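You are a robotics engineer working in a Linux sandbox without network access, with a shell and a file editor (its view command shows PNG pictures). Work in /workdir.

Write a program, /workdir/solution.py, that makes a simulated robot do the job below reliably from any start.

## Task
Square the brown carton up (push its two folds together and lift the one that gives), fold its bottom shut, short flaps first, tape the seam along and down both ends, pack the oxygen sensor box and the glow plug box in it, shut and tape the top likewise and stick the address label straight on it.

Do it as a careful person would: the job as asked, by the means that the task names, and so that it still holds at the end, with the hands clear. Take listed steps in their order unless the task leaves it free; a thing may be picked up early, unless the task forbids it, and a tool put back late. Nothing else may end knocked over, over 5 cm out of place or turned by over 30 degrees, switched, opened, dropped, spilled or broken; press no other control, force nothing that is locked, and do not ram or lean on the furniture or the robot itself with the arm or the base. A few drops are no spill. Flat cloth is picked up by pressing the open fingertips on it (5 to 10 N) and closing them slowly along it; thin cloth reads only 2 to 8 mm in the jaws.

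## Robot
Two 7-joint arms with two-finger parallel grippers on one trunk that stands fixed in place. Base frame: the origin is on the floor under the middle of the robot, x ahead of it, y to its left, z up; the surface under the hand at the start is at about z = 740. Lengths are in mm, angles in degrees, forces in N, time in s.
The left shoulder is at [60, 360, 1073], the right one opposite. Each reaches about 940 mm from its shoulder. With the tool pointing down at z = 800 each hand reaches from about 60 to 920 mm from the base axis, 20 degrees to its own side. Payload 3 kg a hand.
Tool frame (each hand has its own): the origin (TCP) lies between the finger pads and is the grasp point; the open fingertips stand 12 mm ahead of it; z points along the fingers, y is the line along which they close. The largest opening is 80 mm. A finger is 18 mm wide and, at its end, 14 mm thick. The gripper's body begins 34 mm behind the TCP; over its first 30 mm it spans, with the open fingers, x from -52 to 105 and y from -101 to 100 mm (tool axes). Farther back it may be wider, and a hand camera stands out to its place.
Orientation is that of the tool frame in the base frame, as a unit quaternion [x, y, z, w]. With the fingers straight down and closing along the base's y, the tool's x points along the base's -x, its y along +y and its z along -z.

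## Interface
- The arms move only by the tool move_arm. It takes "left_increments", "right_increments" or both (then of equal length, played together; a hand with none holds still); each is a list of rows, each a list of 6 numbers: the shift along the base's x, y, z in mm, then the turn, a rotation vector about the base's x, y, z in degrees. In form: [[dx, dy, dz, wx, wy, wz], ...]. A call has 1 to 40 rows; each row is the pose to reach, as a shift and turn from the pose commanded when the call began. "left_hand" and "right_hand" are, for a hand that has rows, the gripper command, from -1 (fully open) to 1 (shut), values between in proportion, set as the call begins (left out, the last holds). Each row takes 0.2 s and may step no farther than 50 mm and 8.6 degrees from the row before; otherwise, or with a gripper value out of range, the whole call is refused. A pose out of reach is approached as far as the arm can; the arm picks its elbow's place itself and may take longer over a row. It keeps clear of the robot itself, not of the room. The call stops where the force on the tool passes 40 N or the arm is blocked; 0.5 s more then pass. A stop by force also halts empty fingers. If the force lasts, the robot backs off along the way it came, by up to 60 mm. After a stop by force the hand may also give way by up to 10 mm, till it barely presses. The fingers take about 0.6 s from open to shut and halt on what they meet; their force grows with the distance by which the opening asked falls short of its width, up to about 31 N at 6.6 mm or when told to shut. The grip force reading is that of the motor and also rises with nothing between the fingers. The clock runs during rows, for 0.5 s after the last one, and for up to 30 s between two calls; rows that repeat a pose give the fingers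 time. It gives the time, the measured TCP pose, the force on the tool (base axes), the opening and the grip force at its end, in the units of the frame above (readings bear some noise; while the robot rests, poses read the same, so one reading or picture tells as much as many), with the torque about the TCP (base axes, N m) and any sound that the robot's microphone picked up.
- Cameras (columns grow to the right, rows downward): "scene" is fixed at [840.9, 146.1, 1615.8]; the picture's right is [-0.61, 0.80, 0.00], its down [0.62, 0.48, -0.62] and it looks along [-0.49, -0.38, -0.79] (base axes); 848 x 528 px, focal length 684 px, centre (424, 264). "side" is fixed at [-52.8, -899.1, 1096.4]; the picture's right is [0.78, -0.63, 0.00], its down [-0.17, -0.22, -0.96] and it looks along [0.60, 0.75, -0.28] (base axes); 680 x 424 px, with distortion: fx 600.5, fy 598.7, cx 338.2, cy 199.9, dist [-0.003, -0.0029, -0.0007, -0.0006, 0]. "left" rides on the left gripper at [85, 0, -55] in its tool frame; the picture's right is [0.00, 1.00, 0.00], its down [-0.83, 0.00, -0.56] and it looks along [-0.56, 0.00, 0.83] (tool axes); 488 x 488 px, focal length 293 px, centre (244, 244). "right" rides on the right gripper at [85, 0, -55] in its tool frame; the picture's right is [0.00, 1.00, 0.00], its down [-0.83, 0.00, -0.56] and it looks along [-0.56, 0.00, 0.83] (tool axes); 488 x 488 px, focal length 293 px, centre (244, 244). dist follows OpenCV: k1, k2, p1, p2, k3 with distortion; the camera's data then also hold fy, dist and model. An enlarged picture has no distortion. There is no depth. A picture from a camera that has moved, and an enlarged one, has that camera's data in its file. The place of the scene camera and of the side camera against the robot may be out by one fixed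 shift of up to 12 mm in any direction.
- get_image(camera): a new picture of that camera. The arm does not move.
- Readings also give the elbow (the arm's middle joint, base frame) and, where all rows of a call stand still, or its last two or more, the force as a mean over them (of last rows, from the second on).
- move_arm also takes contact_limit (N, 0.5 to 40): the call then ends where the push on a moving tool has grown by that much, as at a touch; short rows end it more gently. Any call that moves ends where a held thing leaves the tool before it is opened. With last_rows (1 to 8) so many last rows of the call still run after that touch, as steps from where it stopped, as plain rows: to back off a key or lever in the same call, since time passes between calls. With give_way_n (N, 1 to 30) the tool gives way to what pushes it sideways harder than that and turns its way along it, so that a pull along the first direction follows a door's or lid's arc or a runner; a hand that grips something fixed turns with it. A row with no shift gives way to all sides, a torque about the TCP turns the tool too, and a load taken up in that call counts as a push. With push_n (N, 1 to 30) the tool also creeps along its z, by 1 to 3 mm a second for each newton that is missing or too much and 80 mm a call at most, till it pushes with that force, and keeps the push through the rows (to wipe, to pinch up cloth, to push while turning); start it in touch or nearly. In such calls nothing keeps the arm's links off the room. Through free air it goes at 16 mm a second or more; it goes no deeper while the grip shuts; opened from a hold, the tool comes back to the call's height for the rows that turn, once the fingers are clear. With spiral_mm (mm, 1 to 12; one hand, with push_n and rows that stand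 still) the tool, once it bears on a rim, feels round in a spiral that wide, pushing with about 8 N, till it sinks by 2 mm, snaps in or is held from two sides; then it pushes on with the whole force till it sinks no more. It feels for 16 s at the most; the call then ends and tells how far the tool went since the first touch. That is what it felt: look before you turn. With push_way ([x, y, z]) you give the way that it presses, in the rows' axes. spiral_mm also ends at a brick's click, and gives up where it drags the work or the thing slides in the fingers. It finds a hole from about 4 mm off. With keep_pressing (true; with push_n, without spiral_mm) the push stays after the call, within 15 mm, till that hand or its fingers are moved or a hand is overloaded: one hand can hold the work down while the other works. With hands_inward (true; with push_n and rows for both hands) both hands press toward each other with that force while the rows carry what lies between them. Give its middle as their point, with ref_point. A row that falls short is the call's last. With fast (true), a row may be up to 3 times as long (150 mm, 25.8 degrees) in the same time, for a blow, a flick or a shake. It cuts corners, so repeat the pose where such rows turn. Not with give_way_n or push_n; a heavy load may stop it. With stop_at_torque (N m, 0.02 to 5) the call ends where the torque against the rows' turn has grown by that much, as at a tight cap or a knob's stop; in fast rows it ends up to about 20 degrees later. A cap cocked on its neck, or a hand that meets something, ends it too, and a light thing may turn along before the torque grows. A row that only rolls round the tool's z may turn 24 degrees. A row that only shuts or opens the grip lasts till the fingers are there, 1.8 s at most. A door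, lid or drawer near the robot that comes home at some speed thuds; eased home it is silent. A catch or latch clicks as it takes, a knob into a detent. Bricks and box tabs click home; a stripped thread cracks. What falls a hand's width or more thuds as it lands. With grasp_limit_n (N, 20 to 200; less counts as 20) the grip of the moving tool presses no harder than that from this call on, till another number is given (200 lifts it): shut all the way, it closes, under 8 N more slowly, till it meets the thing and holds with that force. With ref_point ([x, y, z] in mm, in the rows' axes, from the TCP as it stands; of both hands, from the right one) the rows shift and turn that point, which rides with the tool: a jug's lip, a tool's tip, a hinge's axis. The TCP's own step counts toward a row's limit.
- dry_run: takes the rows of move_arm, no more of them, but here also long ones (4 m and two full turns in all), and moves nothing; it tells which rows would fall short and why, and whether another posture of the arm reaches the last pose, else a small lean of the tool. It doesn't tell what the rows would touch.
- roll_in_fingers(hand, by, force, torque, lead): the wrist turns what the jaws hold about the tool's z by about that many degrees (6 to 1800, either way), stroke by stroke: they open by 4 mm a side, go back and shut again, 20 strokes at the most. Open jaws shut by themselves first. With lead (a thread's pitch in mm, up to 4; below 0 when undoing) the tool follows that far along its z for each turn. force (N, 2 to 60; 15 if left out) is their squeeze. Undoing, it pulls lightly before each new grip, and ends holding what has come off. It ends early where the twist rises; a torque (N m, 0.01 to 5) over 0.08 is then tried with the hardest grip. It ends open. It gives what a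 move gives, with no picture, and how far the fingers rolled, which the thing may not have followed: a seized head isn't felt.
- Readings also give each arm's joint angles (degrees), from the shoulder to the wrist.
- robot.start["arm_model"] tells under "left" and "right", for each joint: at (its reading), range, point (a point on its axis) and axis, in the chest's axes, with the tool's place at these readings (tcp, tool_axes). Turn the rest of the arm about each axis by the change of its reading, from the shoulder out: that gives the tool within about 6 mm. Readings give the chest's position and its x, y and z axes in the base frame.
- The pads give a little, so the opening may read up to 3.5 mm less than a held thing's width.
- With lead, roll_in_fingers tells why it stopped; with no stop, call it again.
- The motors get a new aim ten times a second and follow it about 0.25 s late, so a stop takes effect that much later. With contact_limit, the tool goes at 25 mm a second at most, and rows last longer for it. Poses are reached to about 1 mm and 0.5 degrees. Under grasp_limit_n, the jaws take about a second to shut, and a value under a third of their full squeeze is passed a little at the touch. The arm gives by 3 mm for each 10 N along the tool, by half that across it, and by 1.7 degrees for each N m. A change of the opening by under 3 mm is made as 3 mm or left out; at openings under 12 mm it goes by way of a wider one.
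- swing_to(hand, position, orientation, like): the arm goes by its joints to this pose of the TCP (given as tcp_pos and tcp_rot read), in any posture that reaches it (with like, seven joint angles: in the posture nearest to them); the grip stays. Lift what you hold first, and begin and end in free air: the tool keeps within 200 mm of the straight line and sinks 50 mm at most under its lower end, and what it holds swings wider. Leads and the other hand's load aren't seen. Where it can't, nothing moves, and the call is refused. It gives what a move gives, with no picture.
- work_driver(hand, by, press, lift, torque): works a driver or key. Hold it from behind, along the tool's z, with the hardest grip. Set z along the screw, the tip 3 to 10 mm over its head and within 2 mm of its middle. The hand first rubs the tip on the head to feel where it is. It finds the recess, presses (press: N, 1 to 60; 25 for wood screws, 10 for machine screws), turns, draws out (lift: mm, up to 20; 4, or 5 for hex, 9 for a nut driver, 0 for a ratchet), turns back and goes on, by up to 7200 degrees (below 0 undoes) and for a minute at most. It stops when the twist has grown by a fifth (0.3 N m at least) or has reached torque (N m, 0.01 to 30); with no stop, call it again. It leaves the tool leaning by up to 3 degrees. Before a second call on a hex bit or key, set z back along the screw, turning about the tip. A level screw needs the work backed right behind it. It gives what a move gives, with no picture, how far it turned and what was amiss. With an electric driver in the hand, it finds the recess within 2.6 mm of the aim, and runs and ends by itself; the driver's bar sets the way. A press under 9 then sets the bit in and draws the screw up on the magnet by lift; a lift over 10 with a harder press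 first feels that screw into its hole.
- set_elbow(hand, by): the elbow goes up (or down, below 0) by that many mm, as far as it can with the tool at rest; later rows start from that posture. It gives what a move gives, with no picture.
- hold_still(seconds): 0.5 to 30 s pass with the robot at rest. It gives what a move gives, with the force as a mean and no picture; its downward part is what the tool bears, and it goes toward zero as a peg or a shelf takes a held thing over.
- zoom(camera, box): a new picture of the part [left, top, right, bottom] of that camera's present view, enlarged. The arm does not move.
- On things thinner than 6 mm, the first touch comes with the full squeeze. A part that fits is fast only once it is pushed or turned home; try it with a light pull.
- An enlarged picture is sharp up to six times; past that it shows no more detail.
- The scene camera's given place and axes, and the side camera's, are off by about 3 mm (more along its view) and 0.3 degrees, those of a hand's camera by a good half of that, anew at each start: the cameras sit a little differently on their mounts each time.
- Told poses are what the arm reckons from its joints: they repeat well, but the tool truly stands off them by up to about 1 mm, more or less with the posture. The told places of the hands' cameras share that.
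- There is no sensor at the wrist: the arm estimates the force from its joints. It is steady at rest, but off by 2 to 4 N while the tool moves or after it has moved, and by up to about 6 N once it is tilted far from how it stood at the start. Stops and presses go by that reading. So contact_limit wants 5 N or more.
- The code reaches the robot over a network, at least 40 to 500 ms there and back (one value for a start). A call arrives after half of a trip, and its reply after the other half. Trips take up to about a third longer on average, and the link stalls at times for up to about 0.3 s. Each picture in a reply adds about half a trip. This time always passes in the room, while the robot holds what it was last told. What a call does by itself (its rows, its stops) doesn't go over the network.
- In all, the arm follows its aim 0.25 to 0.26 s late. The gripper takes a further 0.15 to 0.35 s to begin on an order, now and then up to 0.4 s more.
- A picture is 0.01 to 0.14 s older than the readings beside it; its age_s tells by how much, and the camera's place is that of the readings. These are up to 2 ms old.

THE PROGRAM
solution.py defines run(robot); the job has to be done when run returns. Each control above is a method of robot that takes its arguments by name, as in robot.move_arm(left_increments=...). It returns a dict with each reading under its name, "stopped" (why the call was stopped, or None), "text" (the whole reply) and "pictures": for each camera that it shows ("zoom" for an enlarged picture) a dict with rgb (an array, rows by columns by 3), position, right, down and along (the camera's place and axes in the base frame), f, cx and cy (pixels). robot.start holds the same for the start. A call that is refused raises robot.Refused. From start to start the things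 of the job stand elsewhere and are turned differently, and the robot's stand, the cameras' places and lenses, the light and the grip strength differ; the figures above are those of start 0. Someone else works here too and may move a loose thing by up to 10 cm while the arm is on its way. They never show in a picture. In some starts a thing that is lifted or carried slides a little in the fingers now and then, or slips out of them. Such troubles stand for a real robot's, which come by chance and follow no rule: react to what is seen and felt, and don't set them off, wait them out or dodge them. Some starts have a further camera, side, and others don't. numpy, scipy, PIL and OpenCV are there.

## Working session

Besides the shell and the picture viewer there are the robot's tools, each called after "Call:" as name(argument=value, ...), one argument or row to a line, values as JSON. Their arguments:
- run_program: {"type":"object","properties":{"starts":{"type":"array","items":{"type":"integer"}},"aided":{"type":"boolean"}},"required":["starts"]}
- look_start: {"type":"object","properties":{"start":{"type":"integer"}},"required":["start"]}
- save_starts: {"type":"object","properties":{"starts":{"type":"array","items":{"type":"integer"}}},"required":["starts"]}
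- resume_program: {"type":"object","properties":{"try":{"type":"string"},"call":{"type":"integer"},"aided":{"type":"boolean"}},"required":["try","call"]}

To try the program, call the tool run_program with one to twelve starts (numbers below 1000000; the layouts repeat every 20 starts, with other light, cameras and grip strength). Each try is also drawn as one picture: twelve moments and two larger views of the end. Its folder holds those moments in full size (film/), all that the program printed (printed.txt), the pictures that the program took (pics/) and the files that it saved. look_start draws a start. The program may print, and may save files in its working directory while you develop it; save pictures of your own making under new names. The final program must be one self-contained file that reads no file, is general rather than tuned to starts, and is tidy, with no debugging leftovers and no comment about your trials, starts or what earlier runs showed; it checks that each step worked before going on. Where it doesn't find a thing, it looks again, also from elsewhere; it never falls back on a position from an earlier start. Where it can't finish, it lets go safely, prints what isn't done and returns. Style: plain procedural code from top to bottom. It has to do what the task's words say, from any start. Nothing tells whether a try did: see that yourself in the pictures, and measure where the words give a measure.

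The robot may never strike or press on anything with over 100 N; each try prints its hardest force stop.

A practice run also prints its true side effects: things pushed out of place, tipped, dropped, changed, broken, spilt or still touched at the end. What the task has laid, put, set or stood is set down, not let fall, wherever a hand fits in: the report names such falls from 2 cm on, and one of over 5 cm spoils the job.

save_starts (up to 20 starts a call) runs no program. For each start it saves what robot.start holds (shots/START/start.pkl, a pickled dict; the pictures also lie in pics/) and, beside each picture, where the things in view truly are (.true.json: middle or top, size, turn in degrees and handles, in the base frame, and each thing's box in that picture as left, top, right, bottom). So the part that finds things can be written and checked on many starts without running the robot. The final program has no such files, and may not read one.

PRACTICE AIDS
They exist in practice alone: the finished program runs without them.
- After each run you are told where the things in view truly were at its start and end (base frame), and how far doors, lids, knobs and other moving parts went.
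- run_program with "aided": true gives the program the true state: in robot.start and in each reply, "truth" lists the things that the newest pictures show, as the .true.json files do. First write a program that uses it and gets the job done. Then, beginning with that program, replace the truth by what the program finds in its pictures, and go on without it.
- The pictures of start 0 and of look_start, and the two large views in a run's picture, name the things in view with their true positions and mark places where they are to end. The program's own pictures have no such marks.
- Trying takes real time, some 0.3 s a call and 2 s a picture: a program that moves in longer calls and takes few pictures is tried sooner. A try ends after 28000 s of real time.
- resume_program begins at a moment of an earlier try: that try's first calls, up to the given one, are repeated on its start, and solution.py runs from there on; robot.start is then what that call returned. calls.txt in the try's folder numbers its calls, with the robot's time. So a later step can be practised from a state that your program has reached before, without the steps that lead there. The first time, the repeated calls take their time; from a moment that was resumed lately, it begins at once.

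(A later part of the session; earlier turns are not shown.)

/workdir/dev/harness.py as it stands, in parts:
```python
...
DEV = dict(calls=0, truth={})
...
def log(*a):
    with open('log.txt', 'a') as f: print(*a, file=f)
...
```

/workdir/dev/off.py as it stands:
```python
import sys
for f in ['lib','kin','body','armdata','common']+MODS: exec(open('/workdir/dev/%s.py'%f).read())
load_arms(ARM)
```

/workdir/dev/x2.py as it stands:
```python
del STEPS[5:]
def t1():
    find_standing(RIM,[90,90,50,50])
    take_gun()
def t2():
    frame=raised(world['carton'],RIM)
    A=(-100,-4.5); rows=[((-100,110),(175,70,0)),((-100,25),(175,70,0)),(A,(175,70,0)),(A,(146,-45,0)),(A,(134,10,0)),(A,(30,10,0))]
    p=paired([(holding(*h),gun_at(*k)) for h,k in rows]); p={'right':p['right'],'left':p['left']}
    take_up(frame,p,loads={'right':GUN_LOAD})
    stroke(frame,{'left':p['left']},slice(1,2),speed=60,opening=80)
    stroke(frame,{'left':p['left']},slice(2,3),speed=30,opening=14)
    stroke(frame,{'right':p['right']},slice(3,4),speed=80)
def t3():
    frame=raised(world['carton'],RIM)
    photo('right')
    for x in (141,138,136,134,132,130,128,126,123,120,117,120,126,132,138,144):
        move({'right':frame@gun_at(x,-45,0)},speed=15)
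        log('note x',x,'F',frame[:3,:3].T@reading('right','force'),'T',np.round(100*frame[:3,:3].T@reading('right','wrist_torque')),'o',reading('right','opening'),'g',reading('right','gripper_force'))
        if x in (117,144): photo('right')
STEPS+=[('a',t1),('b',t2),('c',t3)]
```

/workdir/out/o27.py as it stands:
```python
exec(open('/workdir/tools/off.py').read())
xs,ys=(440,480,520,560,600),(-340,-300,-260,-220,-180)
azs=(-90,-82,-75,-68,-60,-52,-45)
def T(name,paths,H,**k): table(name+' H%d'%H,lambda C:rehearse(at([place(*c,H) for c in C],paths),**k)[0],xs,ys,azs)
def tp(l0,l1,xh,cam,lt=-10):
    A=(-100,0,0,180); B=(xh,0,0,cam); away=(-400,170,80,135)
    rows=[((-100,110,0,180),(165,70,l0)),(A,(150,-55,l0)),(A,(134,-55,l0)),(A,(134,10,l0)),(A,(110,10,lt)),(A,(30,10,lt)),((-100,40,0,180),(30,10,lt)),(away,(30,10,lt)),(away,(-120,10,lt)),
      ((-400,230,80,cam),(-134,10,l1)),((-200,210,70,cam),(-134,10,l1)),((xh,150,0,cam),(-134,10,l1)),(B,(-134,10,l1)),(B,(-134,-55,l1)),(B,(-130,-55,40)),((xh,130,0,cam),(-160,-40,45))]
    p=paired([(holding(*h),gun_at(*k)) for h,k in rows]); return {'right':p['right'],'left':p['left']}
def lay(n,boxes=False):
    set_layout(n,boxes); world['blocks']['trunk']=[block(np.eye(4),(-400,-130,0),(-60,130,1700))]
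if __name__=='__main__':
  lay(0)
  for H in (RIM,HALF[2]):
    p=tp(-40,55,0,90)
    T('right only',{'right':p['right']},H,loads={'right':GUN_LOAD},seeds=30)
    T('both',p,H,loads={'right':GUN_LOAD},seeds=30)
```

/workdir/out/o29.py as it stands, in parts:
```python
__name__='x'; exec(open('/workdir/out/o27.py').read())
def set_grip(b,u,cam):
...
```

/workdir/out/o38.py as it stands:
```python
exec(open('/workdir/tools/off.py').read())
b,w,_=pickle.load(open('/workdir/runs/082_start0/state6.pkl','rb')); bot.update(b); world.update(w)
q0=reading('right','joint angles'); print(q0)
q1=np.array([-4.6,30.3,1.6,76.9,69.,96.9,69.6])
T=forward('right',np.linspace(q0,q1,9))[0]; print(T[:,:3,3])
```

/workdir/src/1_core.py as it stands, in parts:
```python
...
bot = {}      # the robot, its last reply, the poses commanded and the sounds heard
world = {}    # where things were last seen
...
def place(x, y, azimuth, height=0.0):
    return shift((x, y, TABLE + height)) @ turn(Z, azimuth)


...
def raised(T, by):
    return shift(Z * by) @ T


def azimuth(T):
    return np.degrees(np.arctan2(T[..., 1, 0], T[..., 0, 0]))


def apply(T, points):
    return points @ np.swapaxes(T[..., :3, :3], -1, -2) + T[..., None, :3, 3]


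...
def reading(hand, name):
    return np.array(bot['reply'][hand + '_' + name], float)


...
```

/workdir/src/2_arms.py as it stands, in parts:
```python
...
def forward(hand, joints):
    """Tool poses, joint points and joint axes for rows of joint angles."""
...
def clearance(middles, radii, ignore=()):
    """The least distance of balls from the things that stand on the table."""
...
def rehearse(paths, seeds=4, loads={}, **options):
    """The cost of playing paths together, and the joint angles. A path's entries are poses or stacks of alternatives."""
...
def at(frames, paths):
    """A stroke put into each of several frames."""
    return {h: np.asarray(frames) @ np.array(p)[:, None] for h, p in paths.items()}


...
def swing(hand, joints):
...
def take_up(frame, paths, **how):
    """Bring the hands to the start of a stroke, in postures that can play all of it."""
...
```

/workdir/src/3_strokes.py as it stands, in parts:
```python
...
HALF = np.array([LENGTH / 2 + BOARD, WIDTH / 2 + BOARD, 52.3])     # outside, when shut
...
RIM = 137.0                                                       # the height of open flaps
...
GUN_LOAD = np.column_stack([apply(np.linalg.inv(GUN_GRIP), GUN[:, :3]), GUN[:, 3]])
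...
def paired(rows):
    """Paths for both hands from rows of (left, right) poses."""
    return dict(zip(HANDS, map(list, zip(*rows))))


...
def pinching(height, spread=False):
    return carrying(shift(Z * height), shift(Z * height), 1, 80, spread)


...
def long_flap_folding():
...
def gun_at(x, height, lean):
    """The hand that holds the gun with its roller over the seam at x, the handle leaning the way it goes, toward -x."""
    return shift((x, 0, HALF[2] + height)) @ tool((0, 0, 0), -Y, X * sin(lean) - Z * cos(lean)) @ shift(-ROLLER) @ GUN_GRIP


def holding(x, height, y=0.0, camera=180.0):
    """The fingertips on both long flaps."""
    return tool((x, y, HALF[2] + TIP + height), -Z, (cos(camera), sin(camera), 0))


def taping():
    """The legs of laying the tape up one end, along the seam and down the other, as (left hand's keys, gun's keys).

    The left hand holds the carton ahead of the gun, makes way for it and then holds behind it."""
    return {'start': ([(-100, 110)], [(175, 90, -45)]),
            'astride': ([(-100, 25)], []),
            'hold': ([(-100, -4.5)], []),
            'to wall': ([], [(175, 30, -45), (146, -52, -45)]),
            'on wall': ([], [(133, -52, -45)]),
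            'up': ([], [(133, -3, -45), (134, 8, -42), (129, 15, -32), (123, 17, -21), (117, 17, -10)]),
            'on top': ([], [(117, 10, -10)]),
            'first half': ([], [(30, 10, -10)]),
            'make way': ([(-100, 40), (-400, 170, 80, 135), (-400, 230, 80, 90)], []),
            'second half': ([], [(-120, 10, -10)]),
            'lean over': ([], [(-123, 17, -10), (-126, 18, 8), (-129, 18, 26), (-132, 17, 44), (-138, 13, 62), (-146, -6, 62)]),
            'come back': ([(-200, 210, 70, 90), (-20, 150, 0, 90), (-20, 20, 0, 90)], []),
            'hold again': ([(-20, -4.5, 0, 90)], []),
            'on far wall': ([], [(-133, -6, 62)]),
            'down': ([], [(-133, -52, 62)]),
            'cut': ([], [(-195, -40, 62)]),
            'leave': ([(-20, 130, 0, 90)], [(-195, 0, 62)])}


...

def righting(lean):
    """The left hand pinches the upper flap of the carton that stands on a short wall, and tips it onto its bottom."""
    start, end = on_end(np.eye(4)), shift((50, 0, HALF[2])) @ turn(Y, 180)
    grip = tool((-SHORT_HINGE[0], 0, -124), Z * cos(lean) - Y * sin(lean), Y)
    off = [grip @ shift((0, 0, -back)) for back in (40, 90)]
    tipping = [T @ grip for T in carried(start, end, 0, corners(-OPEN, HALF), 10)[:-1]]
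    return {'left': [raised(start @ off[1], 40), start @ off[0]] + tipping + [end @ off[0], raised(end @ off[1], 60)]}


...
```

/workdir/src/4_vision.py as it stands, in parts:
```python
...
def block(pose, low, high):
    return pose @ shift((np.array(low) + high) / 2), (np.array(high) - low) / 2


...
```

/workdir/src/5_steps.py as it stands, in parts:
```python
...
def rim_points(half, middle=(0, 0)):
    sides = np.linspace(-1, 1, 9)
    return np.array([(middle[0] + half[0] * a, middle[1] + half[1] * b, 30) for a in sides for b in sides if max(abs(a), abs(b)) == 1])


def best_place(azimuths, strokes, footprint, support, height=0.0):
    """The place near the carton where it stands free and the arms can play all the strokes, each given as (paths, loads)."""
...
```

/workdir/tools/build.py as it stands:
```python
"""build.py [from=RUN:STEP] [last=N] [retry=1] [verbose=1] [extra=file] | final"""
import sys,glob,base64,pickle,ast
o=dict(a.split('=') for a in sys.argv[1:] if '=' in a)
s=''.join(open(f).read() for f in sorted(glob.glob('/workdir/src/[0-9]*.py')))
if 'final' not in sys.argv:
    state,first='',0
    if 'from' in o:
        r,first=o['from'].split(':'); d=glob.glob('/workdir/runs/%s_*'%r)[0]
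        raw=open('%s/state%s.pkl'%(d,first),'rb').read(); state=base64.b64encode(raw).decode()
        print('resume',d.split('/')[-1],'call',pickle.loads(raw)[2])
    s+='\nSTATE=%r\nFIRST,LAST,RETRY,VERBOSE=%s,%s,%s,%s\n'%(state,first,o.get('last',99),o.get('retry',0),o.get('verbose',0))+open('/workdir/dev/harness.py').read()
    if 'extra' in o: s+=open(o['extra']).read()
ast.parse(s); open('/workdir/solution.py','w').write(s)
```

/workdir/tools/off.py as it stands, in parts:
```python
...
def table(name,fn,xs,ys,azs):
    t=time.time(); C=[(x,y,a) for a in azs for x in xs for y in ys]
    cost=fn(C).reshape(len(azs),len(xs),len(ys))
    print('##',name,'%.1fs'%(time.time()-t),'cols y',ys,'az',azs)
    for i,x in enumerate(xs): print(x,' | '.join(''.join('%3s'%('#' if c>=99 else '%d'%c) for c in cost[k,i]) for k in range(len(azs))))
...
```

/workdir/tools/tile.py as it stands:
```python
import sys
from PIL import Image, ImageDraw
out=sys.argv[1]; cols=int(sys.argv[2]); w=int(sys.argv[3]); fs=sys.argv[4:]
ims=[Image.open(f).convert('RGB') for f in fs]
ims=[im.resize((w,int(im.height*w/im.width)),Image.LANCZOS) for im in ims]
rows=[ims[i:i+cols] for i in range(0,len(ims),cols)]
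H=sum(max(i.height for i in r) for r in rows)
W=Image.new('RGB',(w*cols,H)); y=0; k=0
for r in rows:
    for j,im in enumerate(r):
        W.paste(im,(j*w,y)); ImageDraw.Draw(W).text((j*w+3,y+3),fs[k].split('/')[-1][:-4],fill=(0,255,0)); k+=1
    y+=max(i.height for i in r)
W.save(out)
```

```bash
cd /workdir && cat >> out/o38.py <<'E'
frame=raised(world['carton'],RIM)
A=(-100,-4.5); rows=[((-100,110),(175,70,0)),((-100,25),(175,70,0)),(A,(175,70,0)),(A,(146,-45,0)),(A,(134,10,0)),(A,(30,10,0))]
p=paired([(holding(*h),gun_at(*k)) for h,k in rows]); p={'right':p['right'],'left':p['left']}
c,t=rehearse(at([frame],p),loads={'right':GUN_LOAD},seeds=40); print(c,t['right'][0,0],t['left'][0,0])
T=forward('right',np.linspace(q0,t['right'][0,0],9))[0]; print(T[:,:3,3]); print(T[-1])
E
python3 out/o38.py | tail -15; grep -n "no way" -r runs/0[5-8]*/log.txt | cut -c1-150 | head
```

```text
 [ 728.9 -196.6 1180. ]]
[0.4] [-4.7 30.4  1.6 76.7 68.8 97.4 69.6] [ 37.4  34.4  30.2  76.8 -17.2  73.3  78.7]
[[ 349.6 -657.6  980.4]
 [ 414.2 -644.8  999.5]
 [ 482.7 -616.2 1019. ]
 [ 550.3 -571.5 1039.7]
 [ 612.3 -512.  1062.3]
 [ 664.1 -440.4 1087.5]
 [ 702.  -360.7 1115.6]
 [ 723.6 -277.9 1146.6]
 [ 728.  -197.6 1179.8]]
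[[  -0.1    1.    -0.2  728. ]
 [   0.3    0.2    0.9 -197.6]
 [   1.     0.    -0.3 1179.8]
 [   0.     0.     0.     1. ]]
runs/063_start5/log.txt:12:FAILED 3 fold the short bottom flaps Trouble('no way for the arm: it found no way there; nothing moved')
runs/063_start5/log.txt:30:    raise Trouble('no way for the arm: %s' % refusal)
runs/063_start5/log.txt:31:<run_path>.Trouble: no way for the arm: it found no way there; nothing moved
runs/075_start10/log.txt:467:trouble no way for the arm: it found no way there; nothing moved
runs/075_start10/log.txt:658:trouble no way for the arm: it found no way there; nothing moved
runs/075_start14/log.txt:154:trouble no way for the arm: it found no way there; nothing moved
runs/075_start14/log.txt:242:trouble no way for the arm: it found no way there; nothing moved
runs/075_start14/log.txt:249:trouble no way for the arm: it found no way there; nothing moved
runs/075_start14/log.txt:385:trouble no way for the arm: it found no way there; nothing moved
runs/075_start14/log.txt:390:trouble no way for the arm: it found no way there; nothing moved
```

```bash
cd /workdir && python3 - <<'E'
s=open('dev/x2.py').read()
s=s.replace("    take_up(frame,p,loads={'right':GUN_LOAD})\n","""    c,t=rehearse(at([frame],p),loads={'right':GUN_LOAD},seeds=40); q1=t['right'][0,0]
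    for _ in range(4):
        q0=reading('right','joint angles')
        for f in (1,0.8,0.6,0.4,0.2,0.05):
            try: swing('right',q0+(q1-q0)*f); log('note ok',f,reading('right','joint angles')); break
            except bot['robot'].Refused as e: log('note refused',f,e); DEV['calls']-=1
        if f==1: break
    take_up(frame,p,loads={'right':GUN_LOAD})
""")
open('dev/x2.py','w').write(s)
E
python3 tools/build.py from=082:6 extra=dev/x2.py
```

```text
resume 082_start0 call 146
```

Call:
resume_program(
  try="082_start0",
  call=146,
)

```text
start 0: the program ran to its end; ended at 365 s after 28 calls; force stops 0; side effects: order carton back bottom is still touched; order carton front bottom is still touched; order gun is still touched; picture: runs/083_start0/film.png
truly, at the start (base frame, mm): brown carton middle [370.0, -215.0, 742.0], turned -90.0 degrees; oxygen sensor box middle [353.0, -21.0, 760.0], turned 133.0 degrees; brown carton inside top [325.0, -215.0, 828.0], turned -90.0 degrees; glow plug box middle [326.0, 179.0, 757.0], turned -155.0 degrees; address label middle [485.0, 40.0, 815.0], turned -90.0 degrees; brown carton back top flap middle [464.0, -385.0, 752.0], turned to 0.0 degrees (shut 90.0, open 0.0); brown carton right top flap middle [460.0, -420.0, 745.0], turned to -0.0 degrees (shut 90.0, open 0.0); label feeder middle [511.0, 40.0, 777.0], turned -90.0 degrees; brown carton back wall middle [370.0, -385.0, 752.0], turned to 178.0 degrees (shut 90.0, open 0.0); brown carton right wall middle [370.0, -420.0, 745.0], turned to 2.0 degrees (shut 90.0, open 0.0); red tape gun middle [384.0, -636.0, 769.0], turned 10.0 degrees; leaflet middle [769.0, -300.0, 873.0], turned -90.0 degrees; brown carton front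 top flap middle [464.0, -215.0, 742.0], turned to 0.0 degrees (shut 90.0, open 0.0); brown carton back bottom flap middle [276.0, -385.0, 752.0], turned to 0.0 degrees (shut 90.0, open 0.0); brown carton right bottom flap middle [280.0, -420.0, 745.0], turned to -0.0 degrees (shut 90.0, open 0.0); brown carton left top flap middle [460.0, -180.0, 749.0], turned to 0.0 degrees (shut 90.0, open 0.0)
truly, at the end (base frame, mm): brown carton middle [506.0, -145.0, 876.0], turned -170.0 degrees; oxygen sensor box middle [353.0, -21.0, 760.0], turned 133.0 degrees; brown carton inside top [522.0, -230.0, 921.0], turned -170.0 degrees; glow plug box middle [326.0, 179.0, 757.0], turned -155.0 degrees; address label middle [485.0, 40.0, 815.0], turned -90.0 degrees; brown carton right bottom flap middle [441.0, -247.0, 922.0], turned to 91.6 degrees (shut 90.0, open 0.0); red tape gun middle [714.0, -199.0, 1025.0], turned -99.0 degrees; brown carton right wall middle [399.0, -253.0, 876.0], turned to 87.7 degrees (shut 90.0, open 0.0); brown carton back bottom flap middle [523.0, -274.0, 927.0], turned to 90.2 degrees (shut 90.0, open 0.0); brown carton front bottom flap middle [514.0, -187.0, 927.0], turned to 90.3 degrees (shut 90.0, open 0.0); brown carton back wall middle [531.0, -317.0, 876.0], turned to 92.3 degrees (shut 90.0, open 0.0); brown carton right top flap middle [399.0, -253.0, 787.0], turned to 0.0 degrees (shut 90.0, open 0.0); brown carton left bottom flap middle [596.0, -215.0, 923.0], turned to 90.1 degrees (shut 90.0, open 0.0); brown carton left wall middle [638.0, -209.0, 876.0], turned to 87.7 degrees (shut 90.0, open 0.0); brown carton back top flap middle [531.0, -316.0, 783.0], turned to 1.2 degrees (shut 90.0, open 0.0); brown carton front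 top flap middle [506.0, -146.0, 783.0], turned to 1.2 degrees (shut 90.0, open 0.0)
truly, parts that move: brown carton back top flap turns from 90 (shut) to 0 (open) degrees: 0 at the start, 0 to 1.2 on the way, 1.2 at the end; brown carton right top flap turns from 90 (shut) to 0 (open) degrees: -0 at the start, -0 to -0 on the way, 0 at the end; brown carton back wall turns from 90 (shut) to 0 (open) degrees: 178 at the start, 92.3 to 178 on the way, 92.3 at the end; brown carton right wall turns from 90 (shut) to 0 (open) degrees: 2 at the start, 2 to 87.7 on the way, 87.7 at the end; brown carton front top flap turns from 90 (shut) to 0 (open) degrees: 0 at the start, 0 to 1.4 on the way, 1.2 at the end; brown carton back bottom flap turns from 90 (shut) to 0 (open) degrees: 0 at the start, 0 to 90.2 on the way, 90.2 at the end; brown carton right bottom flap turns from 90 (shut) to 0 (open) degrees: -0 at the start, -0 to 91.6 on the way, 91.6 at the end; brown carton left top flap turns from 90 (shut) to 0 (open) degrees: 0 at the start, 0 to 0 on the way, -0 at the end
DONE to 7 call 173
```

```bash
cd /workdir && grep -e '^note' -e heard runs/083_start0/log.txt | cut -c1-170; ls runs/083_start0/pics; python3 tools/tile.py out/t.png 3 420 runs/083_start0/pics/*right.png
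```

```text
note refused 1 it found no way there; nothing moved
note ok 0.8 [-11.5  20.9  -0.7  92.1  58.6  85.1  40.5]
note ok 1 [-5.5 30.7  2.8 76.4 68.2 97.2 69.5]
note x 141 F [-1.8  1.2 -6.5] T [ 28.   9. -40.] o 22.1 g 30.9
note x 138 F [-1.2  1.  -7.4] T [ 64.  33. -27.] o 22.1 g 31.4
note x 136 F [-1.2  0.6 -7.6] T [ 53.  43. -36.] o 22.1 g 30.9
note x 134 F [-1.3  0.5 -7.8] T [ 59.  43. -37.] o 22.1 g 30.3
note x 132 F [ 0.6  1.1 -7.8] T [ 43.  18. -37.] o 22.1 g 31.2
note x 130 F [ 1.8  1.  -8.2] T [ 40. -20. -40.] o 22.1 g 31.0
  #162 move_ L[ 423. -253.  940.] F[-2.  1.  6.] o13 R[ 682. -206. 1065.] F[ 2.  2. -7.] o22.1 ['heard: rip'] [ 0.3 -0.4 -0.4]  
note x 128 F [ 2.   2.  -6.8] T [ 23. -40. -44.] o 22.1 g 31.0
note x 126 F [ 3.5  1.8 -6.7] T [ 25. -70. -47.] o 22.1 g 30.8
note x 123 F [ 3.5  2.4 -6.9] T [ 35. -69. -41.] o 22.1 g 30.3
note x 120 F [ 4.3  2.4 -6. ] T [ 21. -62. -45.] o 22.3 g 30.7
note x 117 F [ 4.2  1.9 -6.2] T [ 41. -78. -53.] o 22.6 g 31.3
note x 120 F [ 2.   1.1 -6.6] T [ 27. -30. -25.] o 22.6 g 31.3
note x 126 F [-0.8  2.1 -6.5] T [ 20.   1. -27.] o 22.3 g 31.8
note x 132 F [-1.2  2.7 -7.6] T [ 23.  -2. -48.] o 22.1 g 30.5
note x 138 F [-2.4  1.8 -7.2] T [ 25.  19. -30.] o 22.1 g 31.1
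note x 144 F [-1.5  1.6 -6.6] T [ 26.  31. -22.] o 22.1 g 30.6
193_right.json
193_right.png
205_right.json
205_right.png
212_right.json
212_right.png
```

View /workdir/out/t.png

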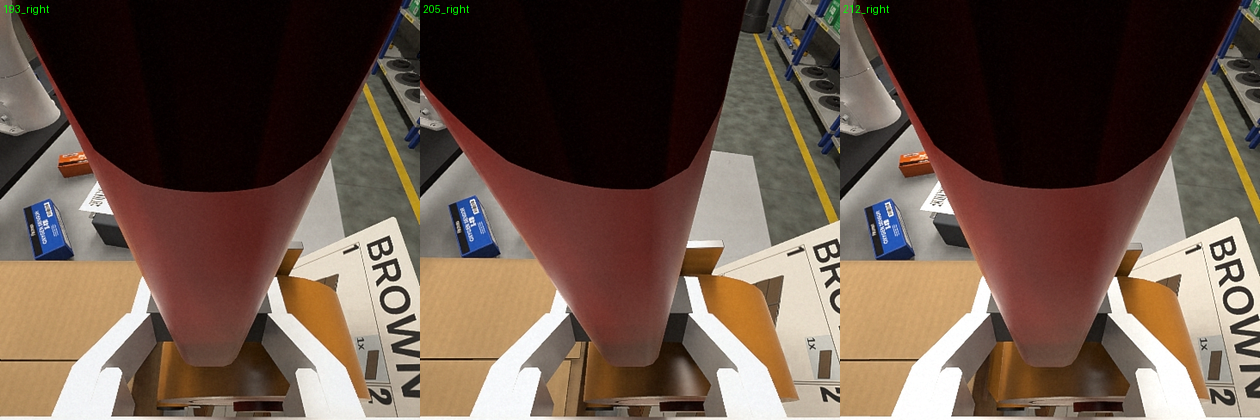

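```bash
cd /workdir
cat > out/o39.py <<'E'
import sys; argv3=sys.argv; sys.argv=['x']
exec(open('/workdir/out/o29.py').read())
world['blocks']={'trunk':[block(np.eye(4),(-400,-130,0),(-60,130,1700))]}
def mk(rows):
    p=paired([(holding(*h),gun_at(*k)) for h,k in rows]); return {'right':p['right'],'left':p['left']}
def Ph1(xa,c):
    A=(xa,0,0,c); g=xa+130
    return [((xa,110,0,c),(160,50,0)),(A,(150,-52,0)),(A,(128,10,0)),(A,(g,10,-10)),((xa,60,0,c),(g,10,-10))]
def Ph3(xh,yh,c,l1=58):
    B=(xh,0,yh,c)
    return [((xh,80,yh,c),(-60,10,30)),(B,(-60,10,30)),(B,(-134,10,l1)),(B,(-128,-52,l1)),(B,(-130,-52,41))]
def Ph3b(xh,yh,c,l1=58):
    B=(xh,0,yh,c)
    return [((xh,80,yh,c),(-134,10,l1)),(B,(-134,10,l1)),(B,(-128,-52,l1)),(B,(-130,-52,41))]
def best(C,H,opts): 
    F=[place(*c,H) for c in C]
    return np.min([rehearse(at(F,mk(o)),loads={'right':GUN_LOAD},seeds=8)[0] for o in opts],axis=0)
if 'o39' in argv3[0]:
  xs=list(range(380,621,40)); ys=list(range(-350,-49,50)); azs=[15,30,45,60,75]
  for H in (RIM,HALF[2]):
    table('Ph1 H%d'%H,lambda C:best(C,H,[Ph1(xa,c) for xa in (-105,-70) for c in (180,0)]),xs,ys,azs)
    table('Ph3 H%d'%H,lambda C:best(C,H,[Ph3(xh,yh,c) for xh,yh in ((70,0),(70,55)) for c in (0,45,90,135)]),xs,ys,azs)
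    table('Ph3b H%d'%H,lambda C:best(C,H,[Ph3b(xh,yh,c) for xh,yh in ((20,0),(20,55)) for c in (0,90,180)]),xs,ys,azs)
E
time python3 out/o39.py | sed 's/  #/  ./g'
```

```text
## Ph1 H137 2.8s cols y [-350, -300, -250, -200, -150, -100, -50] az [15, 30, 45, 60, 75]
380   3  0  0  0  0  0  0 |  70  8  2  0  0  0  0 |   . 23 18  4  0  0  0 |   . 21 24 20 20 17  8 |   . 58 16 36 46 81 85
420  29  0  0  0  0  0  0 |   . 27 11  2  0  0  0 |   . 70 46 38  4  0  0 |   .  . 78 63 56 41 24 |   .  . 41 80  .  .  .
460   .  7  0  0  0  0  0 |   . 78 27 12  1  0  0 |   .  .  . 76 57  2  0 |   .  .  .  .  . 74 36 |   .  .  .  .  .  .  .
500   . 29  0  0  0  0  0 |   .  . 58 25  7  0  0 |   .  .  .  . 86 42  1 |   .  .  .  .  .  .  . |   .  .  .  .  .  .  .
540   .  .  4  0  0  0  0 |   .  . 69 32  8  0  0 |   .  .  . 76  .  .  . |   .  .  .  .  .  .  . |   .  .  .  .  .  .  .
580   .  .  4  0  0  0  0 |   .  .  .  .  .  .  . |   .  .  .  .  .  .  . |   .  .  .  .  .  .  . |   .  .  .  .  .  .  .
620   .  .  .  .  .  .  . |   .  .  .  .  .  .  . |   .  .  .  .  .  .  . |   .  .  .  .  .  .  . |   .  .  .  .  .  .  .
## Ph3 H137 8.6s cols y [-350, -300, -250, -200, -150, -100, -50] az [15, 30, 45, 60, 75]
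380  25  .  .  .  .  .  . |   0  2 34  .  .  .  . |   0  0  0  0 15 25 24 |   0  0  0  0  0  0  0 |   0  0  0  0  0  0  0
420  14 77  .  .  .  .  . |   0  0 12 43  .  .  . |   0  0  0  0  0  0  1 |   0  0  0  0  0  0  0 |   0  0  0  0  0  0  0
460   4 30  .  .  .  . 61 |   0  0  0  5 11 50  . |   0  0  0  0  0  0  0 |   0  0  0  0  0  0  0 |   0  0  0  0  0  0  0
500   .  2 15  .  .  . 21 |   0  0  0  0  0  3  6 |   0  0  0  0  0  0  0 |   0  0  0  0  0  0  0 |   0  0  0  0  0  0  0
540   . 35  2  9  .  .  . |   .  0  0  0  0  0  0 |   8  0  0  0  0  0  0 |   0  0  0  0  0  0  0 |   0  0  0  0  0  0  0
580   .  .  0  1  5  8  7 |   . 85  0  0  0  0  0 |   .  0  0  0  0  0  0 |   .  0  0  0  0  0  0 |  29  0  0  0  0  0  0
620   .  .  .  0  0  0  0 |   .  . 28  0  0  0  0 |   .  .  0  0  0  0  0 |   .  5  0  0  0  0  0 |   .  .  0  0  0  0  0
## Ph3b H137 4.9s cols y [-350, -300, -250, -200, -150, -100, -50] az [15, 30, 45, 60, 75]
380  25  .  .  .  .  .  . |   0  2 34  .  .  .  . |   0  0  0  1 15 25 24 |   0  0  0  0  0  0  0 |   0  0  0  0  0  0  0
420  14 77  .  .  .  .  . |   0  0 12 43  . 65  . |   0  0  0  0  0  0  1 |   0  0  0  0  0  0  0 |   0  0  0  0  0  0  0
460   4 30 98 81  . 55 61 |   0  0  0  5 10 50  . |   0  0  0  0  0  0  0 |   0  0  0  0  0  0  0 |   0  0  0  0  0  0  0
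500   0  2 14 52  . 20 21 |   0  0  0  0  0  3  6 |   0  0  0  0  0  0  0 |   0  0  0  0  0  0  0 |   0  0  0  0  0  0  0
540   .  0  2  9  . 11 11 |   .  0  0  0  0  0  0 |  80  0  0  0  0  0  0 |  77  0  0  0  0  0  0 |   .  0  0  0  0  0  0
580   . 74  0  1  5  8  7 |   .  0  0  0  0  0  0 |   .  0  0  0  0  0  0 |   .  0  0  0  0  0  0 |   .  0  0  0  0  0  0
620   .  .  0  0  0  0  0 |   .  .  0  0  0  0  0 |   .  .  0  0  0  0  0 |   .  .  0  0  0  0  0 |   .  .  0  0  0  0  0
## Ph1 H52 3.1s cols y [-350, -300, -250, -200, -150, -100, -50] az [15, 30, 45, 60, 75]
380   0  0  0  0  0  0  0 |   0  0  0  0  0  0  0 |  58  0  0  0  0  0  0 |   .  0  0  0  0  0  0 |   .  0  0  0  0  1 10
420   0  0  0  0  0  0  0 |  20  0  0  0  0  0  0 |   .  0  0  0  0  0  0 |   .  0  0  0  0  2  2 |   . 30  0  3  7 28 66
460   0  0  0  0  0  0  0 |   .  0  0  0  0  0  0 |   .  7  6  8  5  0  0 |   . 72 10 25 20 27 25 |   .  . 10 24 56  .  .
500   .  0  0  0  0  0  0 |   . 21  6  1  0  0  0 |   .  . 56 42 37 27  0 |   .  . 82  .  . 94  . |   .  . 55 93  .  .  .
540   .  6  0  0  0  0  0 |   .  . 36 13  2  0  0 |   .  .  .  . 66  .  . |   .  .  .  .  .  .  . |   .  .  .  .  .  .  .
580   .  .  0  0  0  0  0 |   .  . 61 24  5  .  . |   .  .  .  .  .  .  . |   .  .  .  .  .  .  . |   .  .  .  .  .  .  .
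620   .  .  .  0  0 65  . |   .  .  .  .  .  .  . |   .  .  .  .  .  .  . |   .  .  .  .  .  .  . |   .  .  .  .  .  .  .
## Ph3 H52 8.9s cols y [-350, -300, -250, -200, -150, -100, -50] az [15, 30, 45, 60, 75]
380  25  .  .  .  .  .  . |   0  2 34  .  .  .  . |   0  0  0  1 17 27 25 |   0  0  0  0  0  0  0 |   0  0  0  0  0  0  0
420  16 84  .  .  .  .  . |   0  0 13 47  .  .  . |   0  0  0  0  0  0  1 |   0  0  0  0  0  0  0 |   0  0  0  0  0  0  0
460   4 33  .  .  . 76 43 |   0  0  0  6 11  .  . |   0  0  0  0  0  0  0 |   0  0  0  0  0  0  0 |   0  0  0  0  0  0  0
500  26  3 15  .  . 69 16 |   0  0  0  0  0  3  5 |   0  0  0  0  0  0  0 |   0  0  0  0  0  0  0 |   0  0  0  0  0  0  0
540   .  0  2  9  .  . 11 |  77  0  0  0  0  0  0 |   0  0  0  0  0  0  0 |   0  0  0  0  0  0  0 |   0  0  0  0  0  0  0
580   .  .  0  1  4  6  5 |   .  0  0  0  0  0  0 |   .  0  0  0  0  0  0 |   0  0  0  0  0  0  0 |   0  0  0  0  0  0  0
620   .  .  .  0  0  0  0 |   .  .  0  0  0  0  0 |   . 32  0  0  0  0  0 |   .  0  0  0  0  0  0 |   . 10  0  0  0  0  0
## Ph3b H52 4.8s cols y [-350, -300, -250, -200, -150, -100, -50] az [15, 30, 45, 60, 75]
380  25  .  .  .  .  .  . |   0  2 34  .  . 70  . |   0  0  0  1 17 27 25 |   0  0  0  0  0  0  0 |   0  0  0  0  0  0  0
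420  16 82  .  .  .  .  . |   0  0 13 47 72 47  . |   0  0  0  0  0  0  1 |   0  0  0  0  0  0  0 |   0  0  0  0  0  0  0
460   4 33  . 62  . 37 41 |   0  0  0  6 10 49  . |   0  0  0  0  0  0  0 |   0  0  0  0  0  0  0 |   0  0  0  0  0  0  0
500   0  3 15 41  . 14 11 |   0  0  0  0  0  3  6 |   0  0  0  0  0  0  0 |   0  0  0  0  0  0  0 |   0  0  0  0  0  0  0
540  97  0  2  9  . 11  5 |   0  0  0  0  0  0  0 |   0  0  0  0  0  0  0 |   0  0  0  0  0  0  0 |   0  0  0  0  0  0  0
580   .  0  0  1  4  6  3 |   .  0  0  0  0  0  0 |   .  0  0  0  0  0  0 |   .  0  0  0  0  0  0 |   .  0  0  0  0  0  0
620   .  .  0  0  0  0  0 |   .  .  0  0  0  0  0 |   . 47  0  0  0  0  0 |   . 25  0  0  0  0  0 |   . 49  0  0  0  0  0
real	0m33.544s
user	0m32.289s
sys	0m1.387s
```

```bash
cd /workdir
python3 - <<'E'
s=open('/workdir/src/3_strokes.py').read()
a=s.index('def taping():'); b=s.index('def righting')
s=s[:a]+'''def taping(ahead=-90, behind=(70, 50, 90)):
    """The legs of laying the tape up one end, along the seam and down the other, as (left hand's keys, gun's keys).

    The left hand holds the carton ahead of the gun, makes way for it and then holds behind it.
    The gun yields in the fingers, so its way lies well inside the walls."""
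    x, y, camera = behind
    return {'start': ([(ahead, 110)], [(160, 70, 0)]),
            'astride': ([(ahead, 25)], []),
            'hold': ([(ahead, -6)], []),
            'to wall': ([], [(148, -62, 0)]),
            'up': ([], [(125, -62, 0), (125, -3, 0), (127, 9, 0), (119, 17, 0), (117, 17, 0)]),
            'on top': ([], [(117, 9.5, 0)]),
            'first part': ([], [(ahead + 125, 9.5, -10)]),
            'make way': ([(ahead, 45), (ahead, 90, 220, (180 + camera) / 2)], []),
            'second part': ([], [(-55, 9.5, 25)]),
            'come back': ([(x, 90, 220, camera), (x, 20, y, camera)], []),
            'hold again': ([(x, -6, y, camera)], []),
            'down': ([], [(-105, 8, 42), (-120, 6, 58), (-126, 4, 58), (-127, -4, 58), (-127, -62, 58)]),
            'cut': ([], [(-131, -62, 41)]),
            'leave': ([(x, 100, y, camera)], [(-165, -50, 41), (-165, 70, 30)])}


def taping_paths(*options):
    rows = [[None, None]]
    for holds, guns in taping(*options).values():
        for hold, gun in itertools.zip_longest(holds, guns):
            rows.append([holding(*hold) if hold else rows[-1][0], gun_at(*gun) if gun else rows[-1][1]])
    return dict(reversed(paired(rows[1:]).items()))


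'''+s[b:]
open('/workdir/src/3_strokes.py','w').write(s)
E
cat > out/o40.py <<'E'
import sys; argv3=sys.argv; sys.argv=['x']
exec(open('/workdir/out/o27.py').read().replace("if __name__=='__main__'","if 0"))
world['blocks']={'trunk':[block(np.eye(4),(-400,-130,0),(-60,130,1700))]}
xs=list(range(440,621,30)); ys=list(range(-310,-99,35)); azs=[7,14,21,28,35]
for H in (RIM,):
  for opt in ((-90,(70,50,90)),(-90,(70,50,135)),(-90,(70,50,45)),(-70,(70,50,90))):
    table('%s H%d'%(opt,H),lambda C:rehearse(at([place(*c,H) for c in C],taping_paths(*opt)),loads={'right':GUN_LOAD},seeds=6)[0],xs,ys,azs)
E
time python3 out/o40.py | sed 's/  #/  ./g'
```

```text
## (-90, (70, 50, 90)) H137 2.4s cols y [-310, -275, -240, -205, -170, -135, -100] az [7, 14, 21, 28, 35]
440   .  .  .  .  .  .  . |  53  .  .  .  .  .  . |  14 35 56  .  .  .  . |  20  9 19 32 58  .  . |  98 19  8 10 13 16 20
470   .  .  .  .  .  .  . |  24 39  .  .  .  .  . |  69 14 23 67  .  .  . |   . 73  8 11 15 25  . |   .  . 17  8  8  8  9
500   .  .  .  .  .  .  . |   9 26 77  .  .  .  . |   . 59  9 14 31  .  . |   .  . 69  8  8 10 13 |   .  .  . 15  8  8  8
530   . 61  .  .  .  .  . |   .  9 14 69  .  .  . |   . 92 38  8 11 14 62 |   .  . 93 43 13  8  8 |   .  .  . 83 42 21  8
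560   .  . 30  .  .  .  . |   .  .  9 12 16  .  . |   .  . 39 10  8  9 10 |   .  . 87 39 11  8  8 |   .  .  .  .  .  .  .
590   .  .  . 18  .  . 87 |   .  .  .  8 10 11 13 |   .  . 35 12 58  .  . |   .  .  .  .  .  .  . |   .  .  .  .  .  .  .
620   .  .  .  . 12 12 11 |   .  .  .  .  .  .  . |   .  .  .  .  .  .  . |   .  .  .  .  .  .  . |   .  .  .  .  .  .  .
## (-90, (70, 50, 135)) H137 2.4s cols y [-310, -275, -240, -205, -170, -135, -100] az [7, 14, 21, 28, 35]
440   .  .  .  .  .  .  . |  85  .  .  .  .  .  . |  47 67 88  .  .  .  . |  41 42 52 64 91  .  . |   . 41 40 42 46 49 52
470   .  .  .  .  .  .  . |  57 71  .  .  .  .  . |  69 46 55  .  .  .  . |   . 73 41 43 47 57  . |   .  . 40 40 40 40 41
500   .  .  .  .  .  .  . |  42 49  .  .  .  .  . |   . 59 42 47 64  .  . |   .  . 69 40 41 43 45 |   .  .  . 40 40 40 40
530   . 93  .  .  .  .  . |   . 41 47  .  .  .  . |   . 92 40 41 43 47 94 |   .  . 93 43 40 40 41 |   .  .  . 83 42 40 40
560   .  . 63  .  .  .  . |   .  . 41 44 49  .  . |   .  . 40 40 40 41 43 |   .  . 87 40 40 40 40 |   .  .  .  .  .  .  .
590   .  .  . 50  .  .  . |   .  .  . 41 42 44 45 |   .  . 59 45 68  .  . |   .  .  .  .  .  .  . |   .  .  .  .  .  .  .
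620   .  .  .  . 44 45 44 |   .  .  .  .  .  .  . |   .  .  .  .  .  .  . |   .  .  .  .  .  .  . |   .  .  .  .  .  .  .
## (-90, (70, 50, 45)) H137 2.5s cols y [-310, -275, -240, -205, -170, -135, -100] az [7, 14, 21, 28, 35]
440   .  .  .  .  .  .  . |  45  .  .  .  .  .  . |  10 27 48  .  .  .  . |  20  4 12 24 51  .  . |  97 19  5  3  6 10 12
470  92  .  .  .  .  .  . |  17 31  .  .  .  .  . |  69  7 15 60  .  .  . |   . 73  1  3  9 17  . |   .  . 17  4  0  0  1
500   .  .  .  .  .  .  . |   6 26 70  .  .  .  . |   . 59  2 10 24  .  . |   .  . 69  0  0  2  5 |   .  .  . 15  4  0  0
530   . 53  .  .  .  .  . |   .  1  7 62  .  .  . |   . 93 38  1  3  7 54 |   .  . 93 43 13  0  0 |   .  .  . 83 42 21  6
560   .  . 23  .  .  .  . |   .  .  1  4  9  .  . |   .  . 39 10  0  1  3 |   .  . 87 39 11  3  2 |   .  .  .  .  .  .  .
590   .  .  . 10  .  . 81 |   .  .  .  1  2  4  5 |   .  . 35  8 58  .  . |   .  .  .  .  .  .  . |   .  .  .  .  .  .  .
620   .  .  .  .  5  5  5 |   .  .  .  .  .  .  . |   .  .  .  .  .  .  . |   .  .  .  .  .  .  . |   .  .  .  .  .  .  .
## (-70, (70, 50, 90)) H137 2.4s cols y [-310, -275, -240, -205, -170, -135, -100] az [7, 14, 21, 28, 35]
440   .  .  .  .  .  .  . |  53  .  .  .  .  .  . |  14 35 56  .  .  .  . |  10  9 19 32 58  .  . |  79 13  8  9 13 16 20
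470   .  .  .  .  .  .  . |  24 39  .  .  .  .  . |  49 14 23 67  .  .  . |   . 49  8 11 15 25  . |   . 98 12  8  8  8  9
500   .  .  .  .  .  .  . |  10 17 77  .  .  .  . |   . 37  9 14 31  .  . |   . 90 41  8  8 10 13 |   .  . 94  9  8  8  8
530   . 61  .  .  .  .  . |   .  9 14 69  .  .  . |   . 61 20  8 11 14 62 |   .  . 58 22  8  8  8 |   .  .  . 62 36 16  8
560   .  . 30  .  .  .  . |   .  .  9 12 16  .  . |   .  . 20  8  8  9 10 |   .  . 55 20  8  8  8 |   .  .  .  .  .  .  .
590   .  .  . 18  .  .  . |   .  .  .  8 10 11 13 |   .  . 28 10 36  .  . |   .  .  .  .  .  .  . |   .  .  .  .  .  .  .
620   .  .  .  . 12 12 11 |   .  .  .  .  .  .  . |   .  .  .  .  .  .  . |   .  .  .  .  .  .  . |   .  .  .  .  .  .  .
real	0m10.145s
user	0m9.954s
sys	0m0.325s
```

```bash
cd /workdir && sed -i 's/behind=(70, 50, 90)/behind=(70, 50, 40)/' src/3_strokes.py && cat > out/o41.py <<'E'
import sys; argv3=sys.argv; sys.argv=['x']
exec(open('/workdir/out/o27.py').read().replace("if __name__=='__main__'","if 0"))
def costs(T,strokes): return [float(rehearse(at([T],p),loads=l,seeds=20)[0][0].round(1)) for p,l in strokes]
if 'o41' in argv3[0]:
 for n in map(int,argv3[1:]):
  out=[]
  for H in (RIM,HALF[2]):
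    lay(n,H==RIM); world['carton']=place(max(450,world['edge'][0]+110),-230,55)
    strokes=[(taping_paths(),{'right':GUN_LOAD}),(long_flap_folding(),{}),(pinching(0),{})]
    t=time.time(); T=best_place(np.arange(7,43,3.5),strokes,rim_points(HALF),rim_points((90,50)),H)
    out.append('%s %s clear%.0f %.0fs'%(np.r_[T[:2,3],azimuth(T)],costs(raised(T,H),strokes),clearance(apply(T,rim_points(HALF)),0),time.time()-t))
  print(n,*out,flush=True)
E
(python3 out/o41.py 0 1 2 3 4 5 6 7 8 9 > out/a.txt & python3 out/o41.py 10 11 12 13 14 15 16 17 18 19 > out/b.txt; wait); cat out/a.txt out/b.txt
```

```text
0 [ 500. -180.   28.] [0.8, 0.3, 0.3] clear24 11s [ 460. -230.   35.] [0.7, 0.4, 0.3] clear67 10s
1 [ 480.  -180.    31.5] [1.9, 0.4, 0.3] clear45 12s [ 460. -230.   35.] [0.7, 0.4, 0.3] clear89 11s
2 [ 400. -205.   42.] [3.0, 0.5, 0.3] clear27 9s [ 440. -255.   35.] [0.8, 0.4, 0.3] clear26 8s
3 [ 480.  -180.    31.5] [1.9, 0.4, 0.3] clear39 11s [ 460. -230.   35.] [0.7, 0.4, 0.3] clear124 11s
4 [ 480.  -180.    31.5] [1.9, 0.4, 0.3] clear51 12s [ 460. -230.   35.] [0.7, 0.4, 0.3] clear68 11s
5 [ 500. -180.   28.] [0.8, 0.3, 0.3] clear24 11s [ 460. -230.   35.] [0.7, 0.4, 0.3] clear67 10s
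6 [ 480.  -180.    31.5] [1.9, 0.4, 0.3] clear78 13s [ 460. -230.   35.] [0.7, 0.4, 0.3] clear96 12s
7 [ 520. -230.   21.] [2.8, 0.3, 0.3] clear23 10s [ 460. -255.   35.] [0.8, 0.4, 0.3] clear42 9s
8 [ 460.  -130.    38.5] [1.7, 0.4, 0.3] clear33 12s [ 460. -230.   35.] [0.7, 0.4, 0.3] clear28 10s
9 [ 520.  -205.    24.5] [2.1, 0.3, 0.3] clear51 9s [ 520.  -205.    24.5] [0.7, 0.3, 0.3] clear51 8s
10 [ 540. -205.   21.] [0.9, 0.3, 0.3] clear25 7s [ 540. -205.   21.] [0.7, 0.3, 0.3] clear25 6s
11 [ 480.  -180.    31.5] [1.9, 0.4, 0.3] clear131 11s [ 480.  -205.    31.5] [0.7, 0.4, 0.3] clear129 10s
12 [ 500. -255.   21.] [6.5, 0.3, 0.3] clear41 10s [ 460. -255.   35.] [0.8, 0.4, 0.3] clear26 9s
13 [ 480.  -180.    31.5] [1.9, 0.4, 0.3] clear60 13s [ 460. -230.   35.] [0.7, 0.4, 0.3] clear78 12s
14 [ 620. -155.    7.] [5.4, 0.3, 0.3] clear60 6s [ 620. -180.   14.] [0.5, 0.3, 0.3] clear120 6s
15 [ 480.  -180.    31.5] [1.9, 0.4, 0.3] clear59 12s [ 460. -230.   35.] [0.7, 0.4, 0.3] clear74 11s
16 [ 480.  -180.    31.5] [1.9, 0.4, 0.3] clear51 13s [ 460. -230.   35.] [0.7, 0.4, 0.3] clear68 11s
17 [ 520.  -205.    24.5] [2.1, 0.3, 0.3] clear115 10s [ 540. -205.   21.] [0.7, 0.3, 0.3] clear128 9s
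18 [ 480.  -180.    31.5] [1.9, 0.4, 0.3] clear64 12s [ 460. -230.   35.] [0.7, 0.4, 0.3] clear115 11s
19 [ 520. -230.   21.] [2.8, 0.3, 0.3] clear34 11s [ 440. -230.   42.] [0.9, 0.5, 0.3] clear43 11s
```

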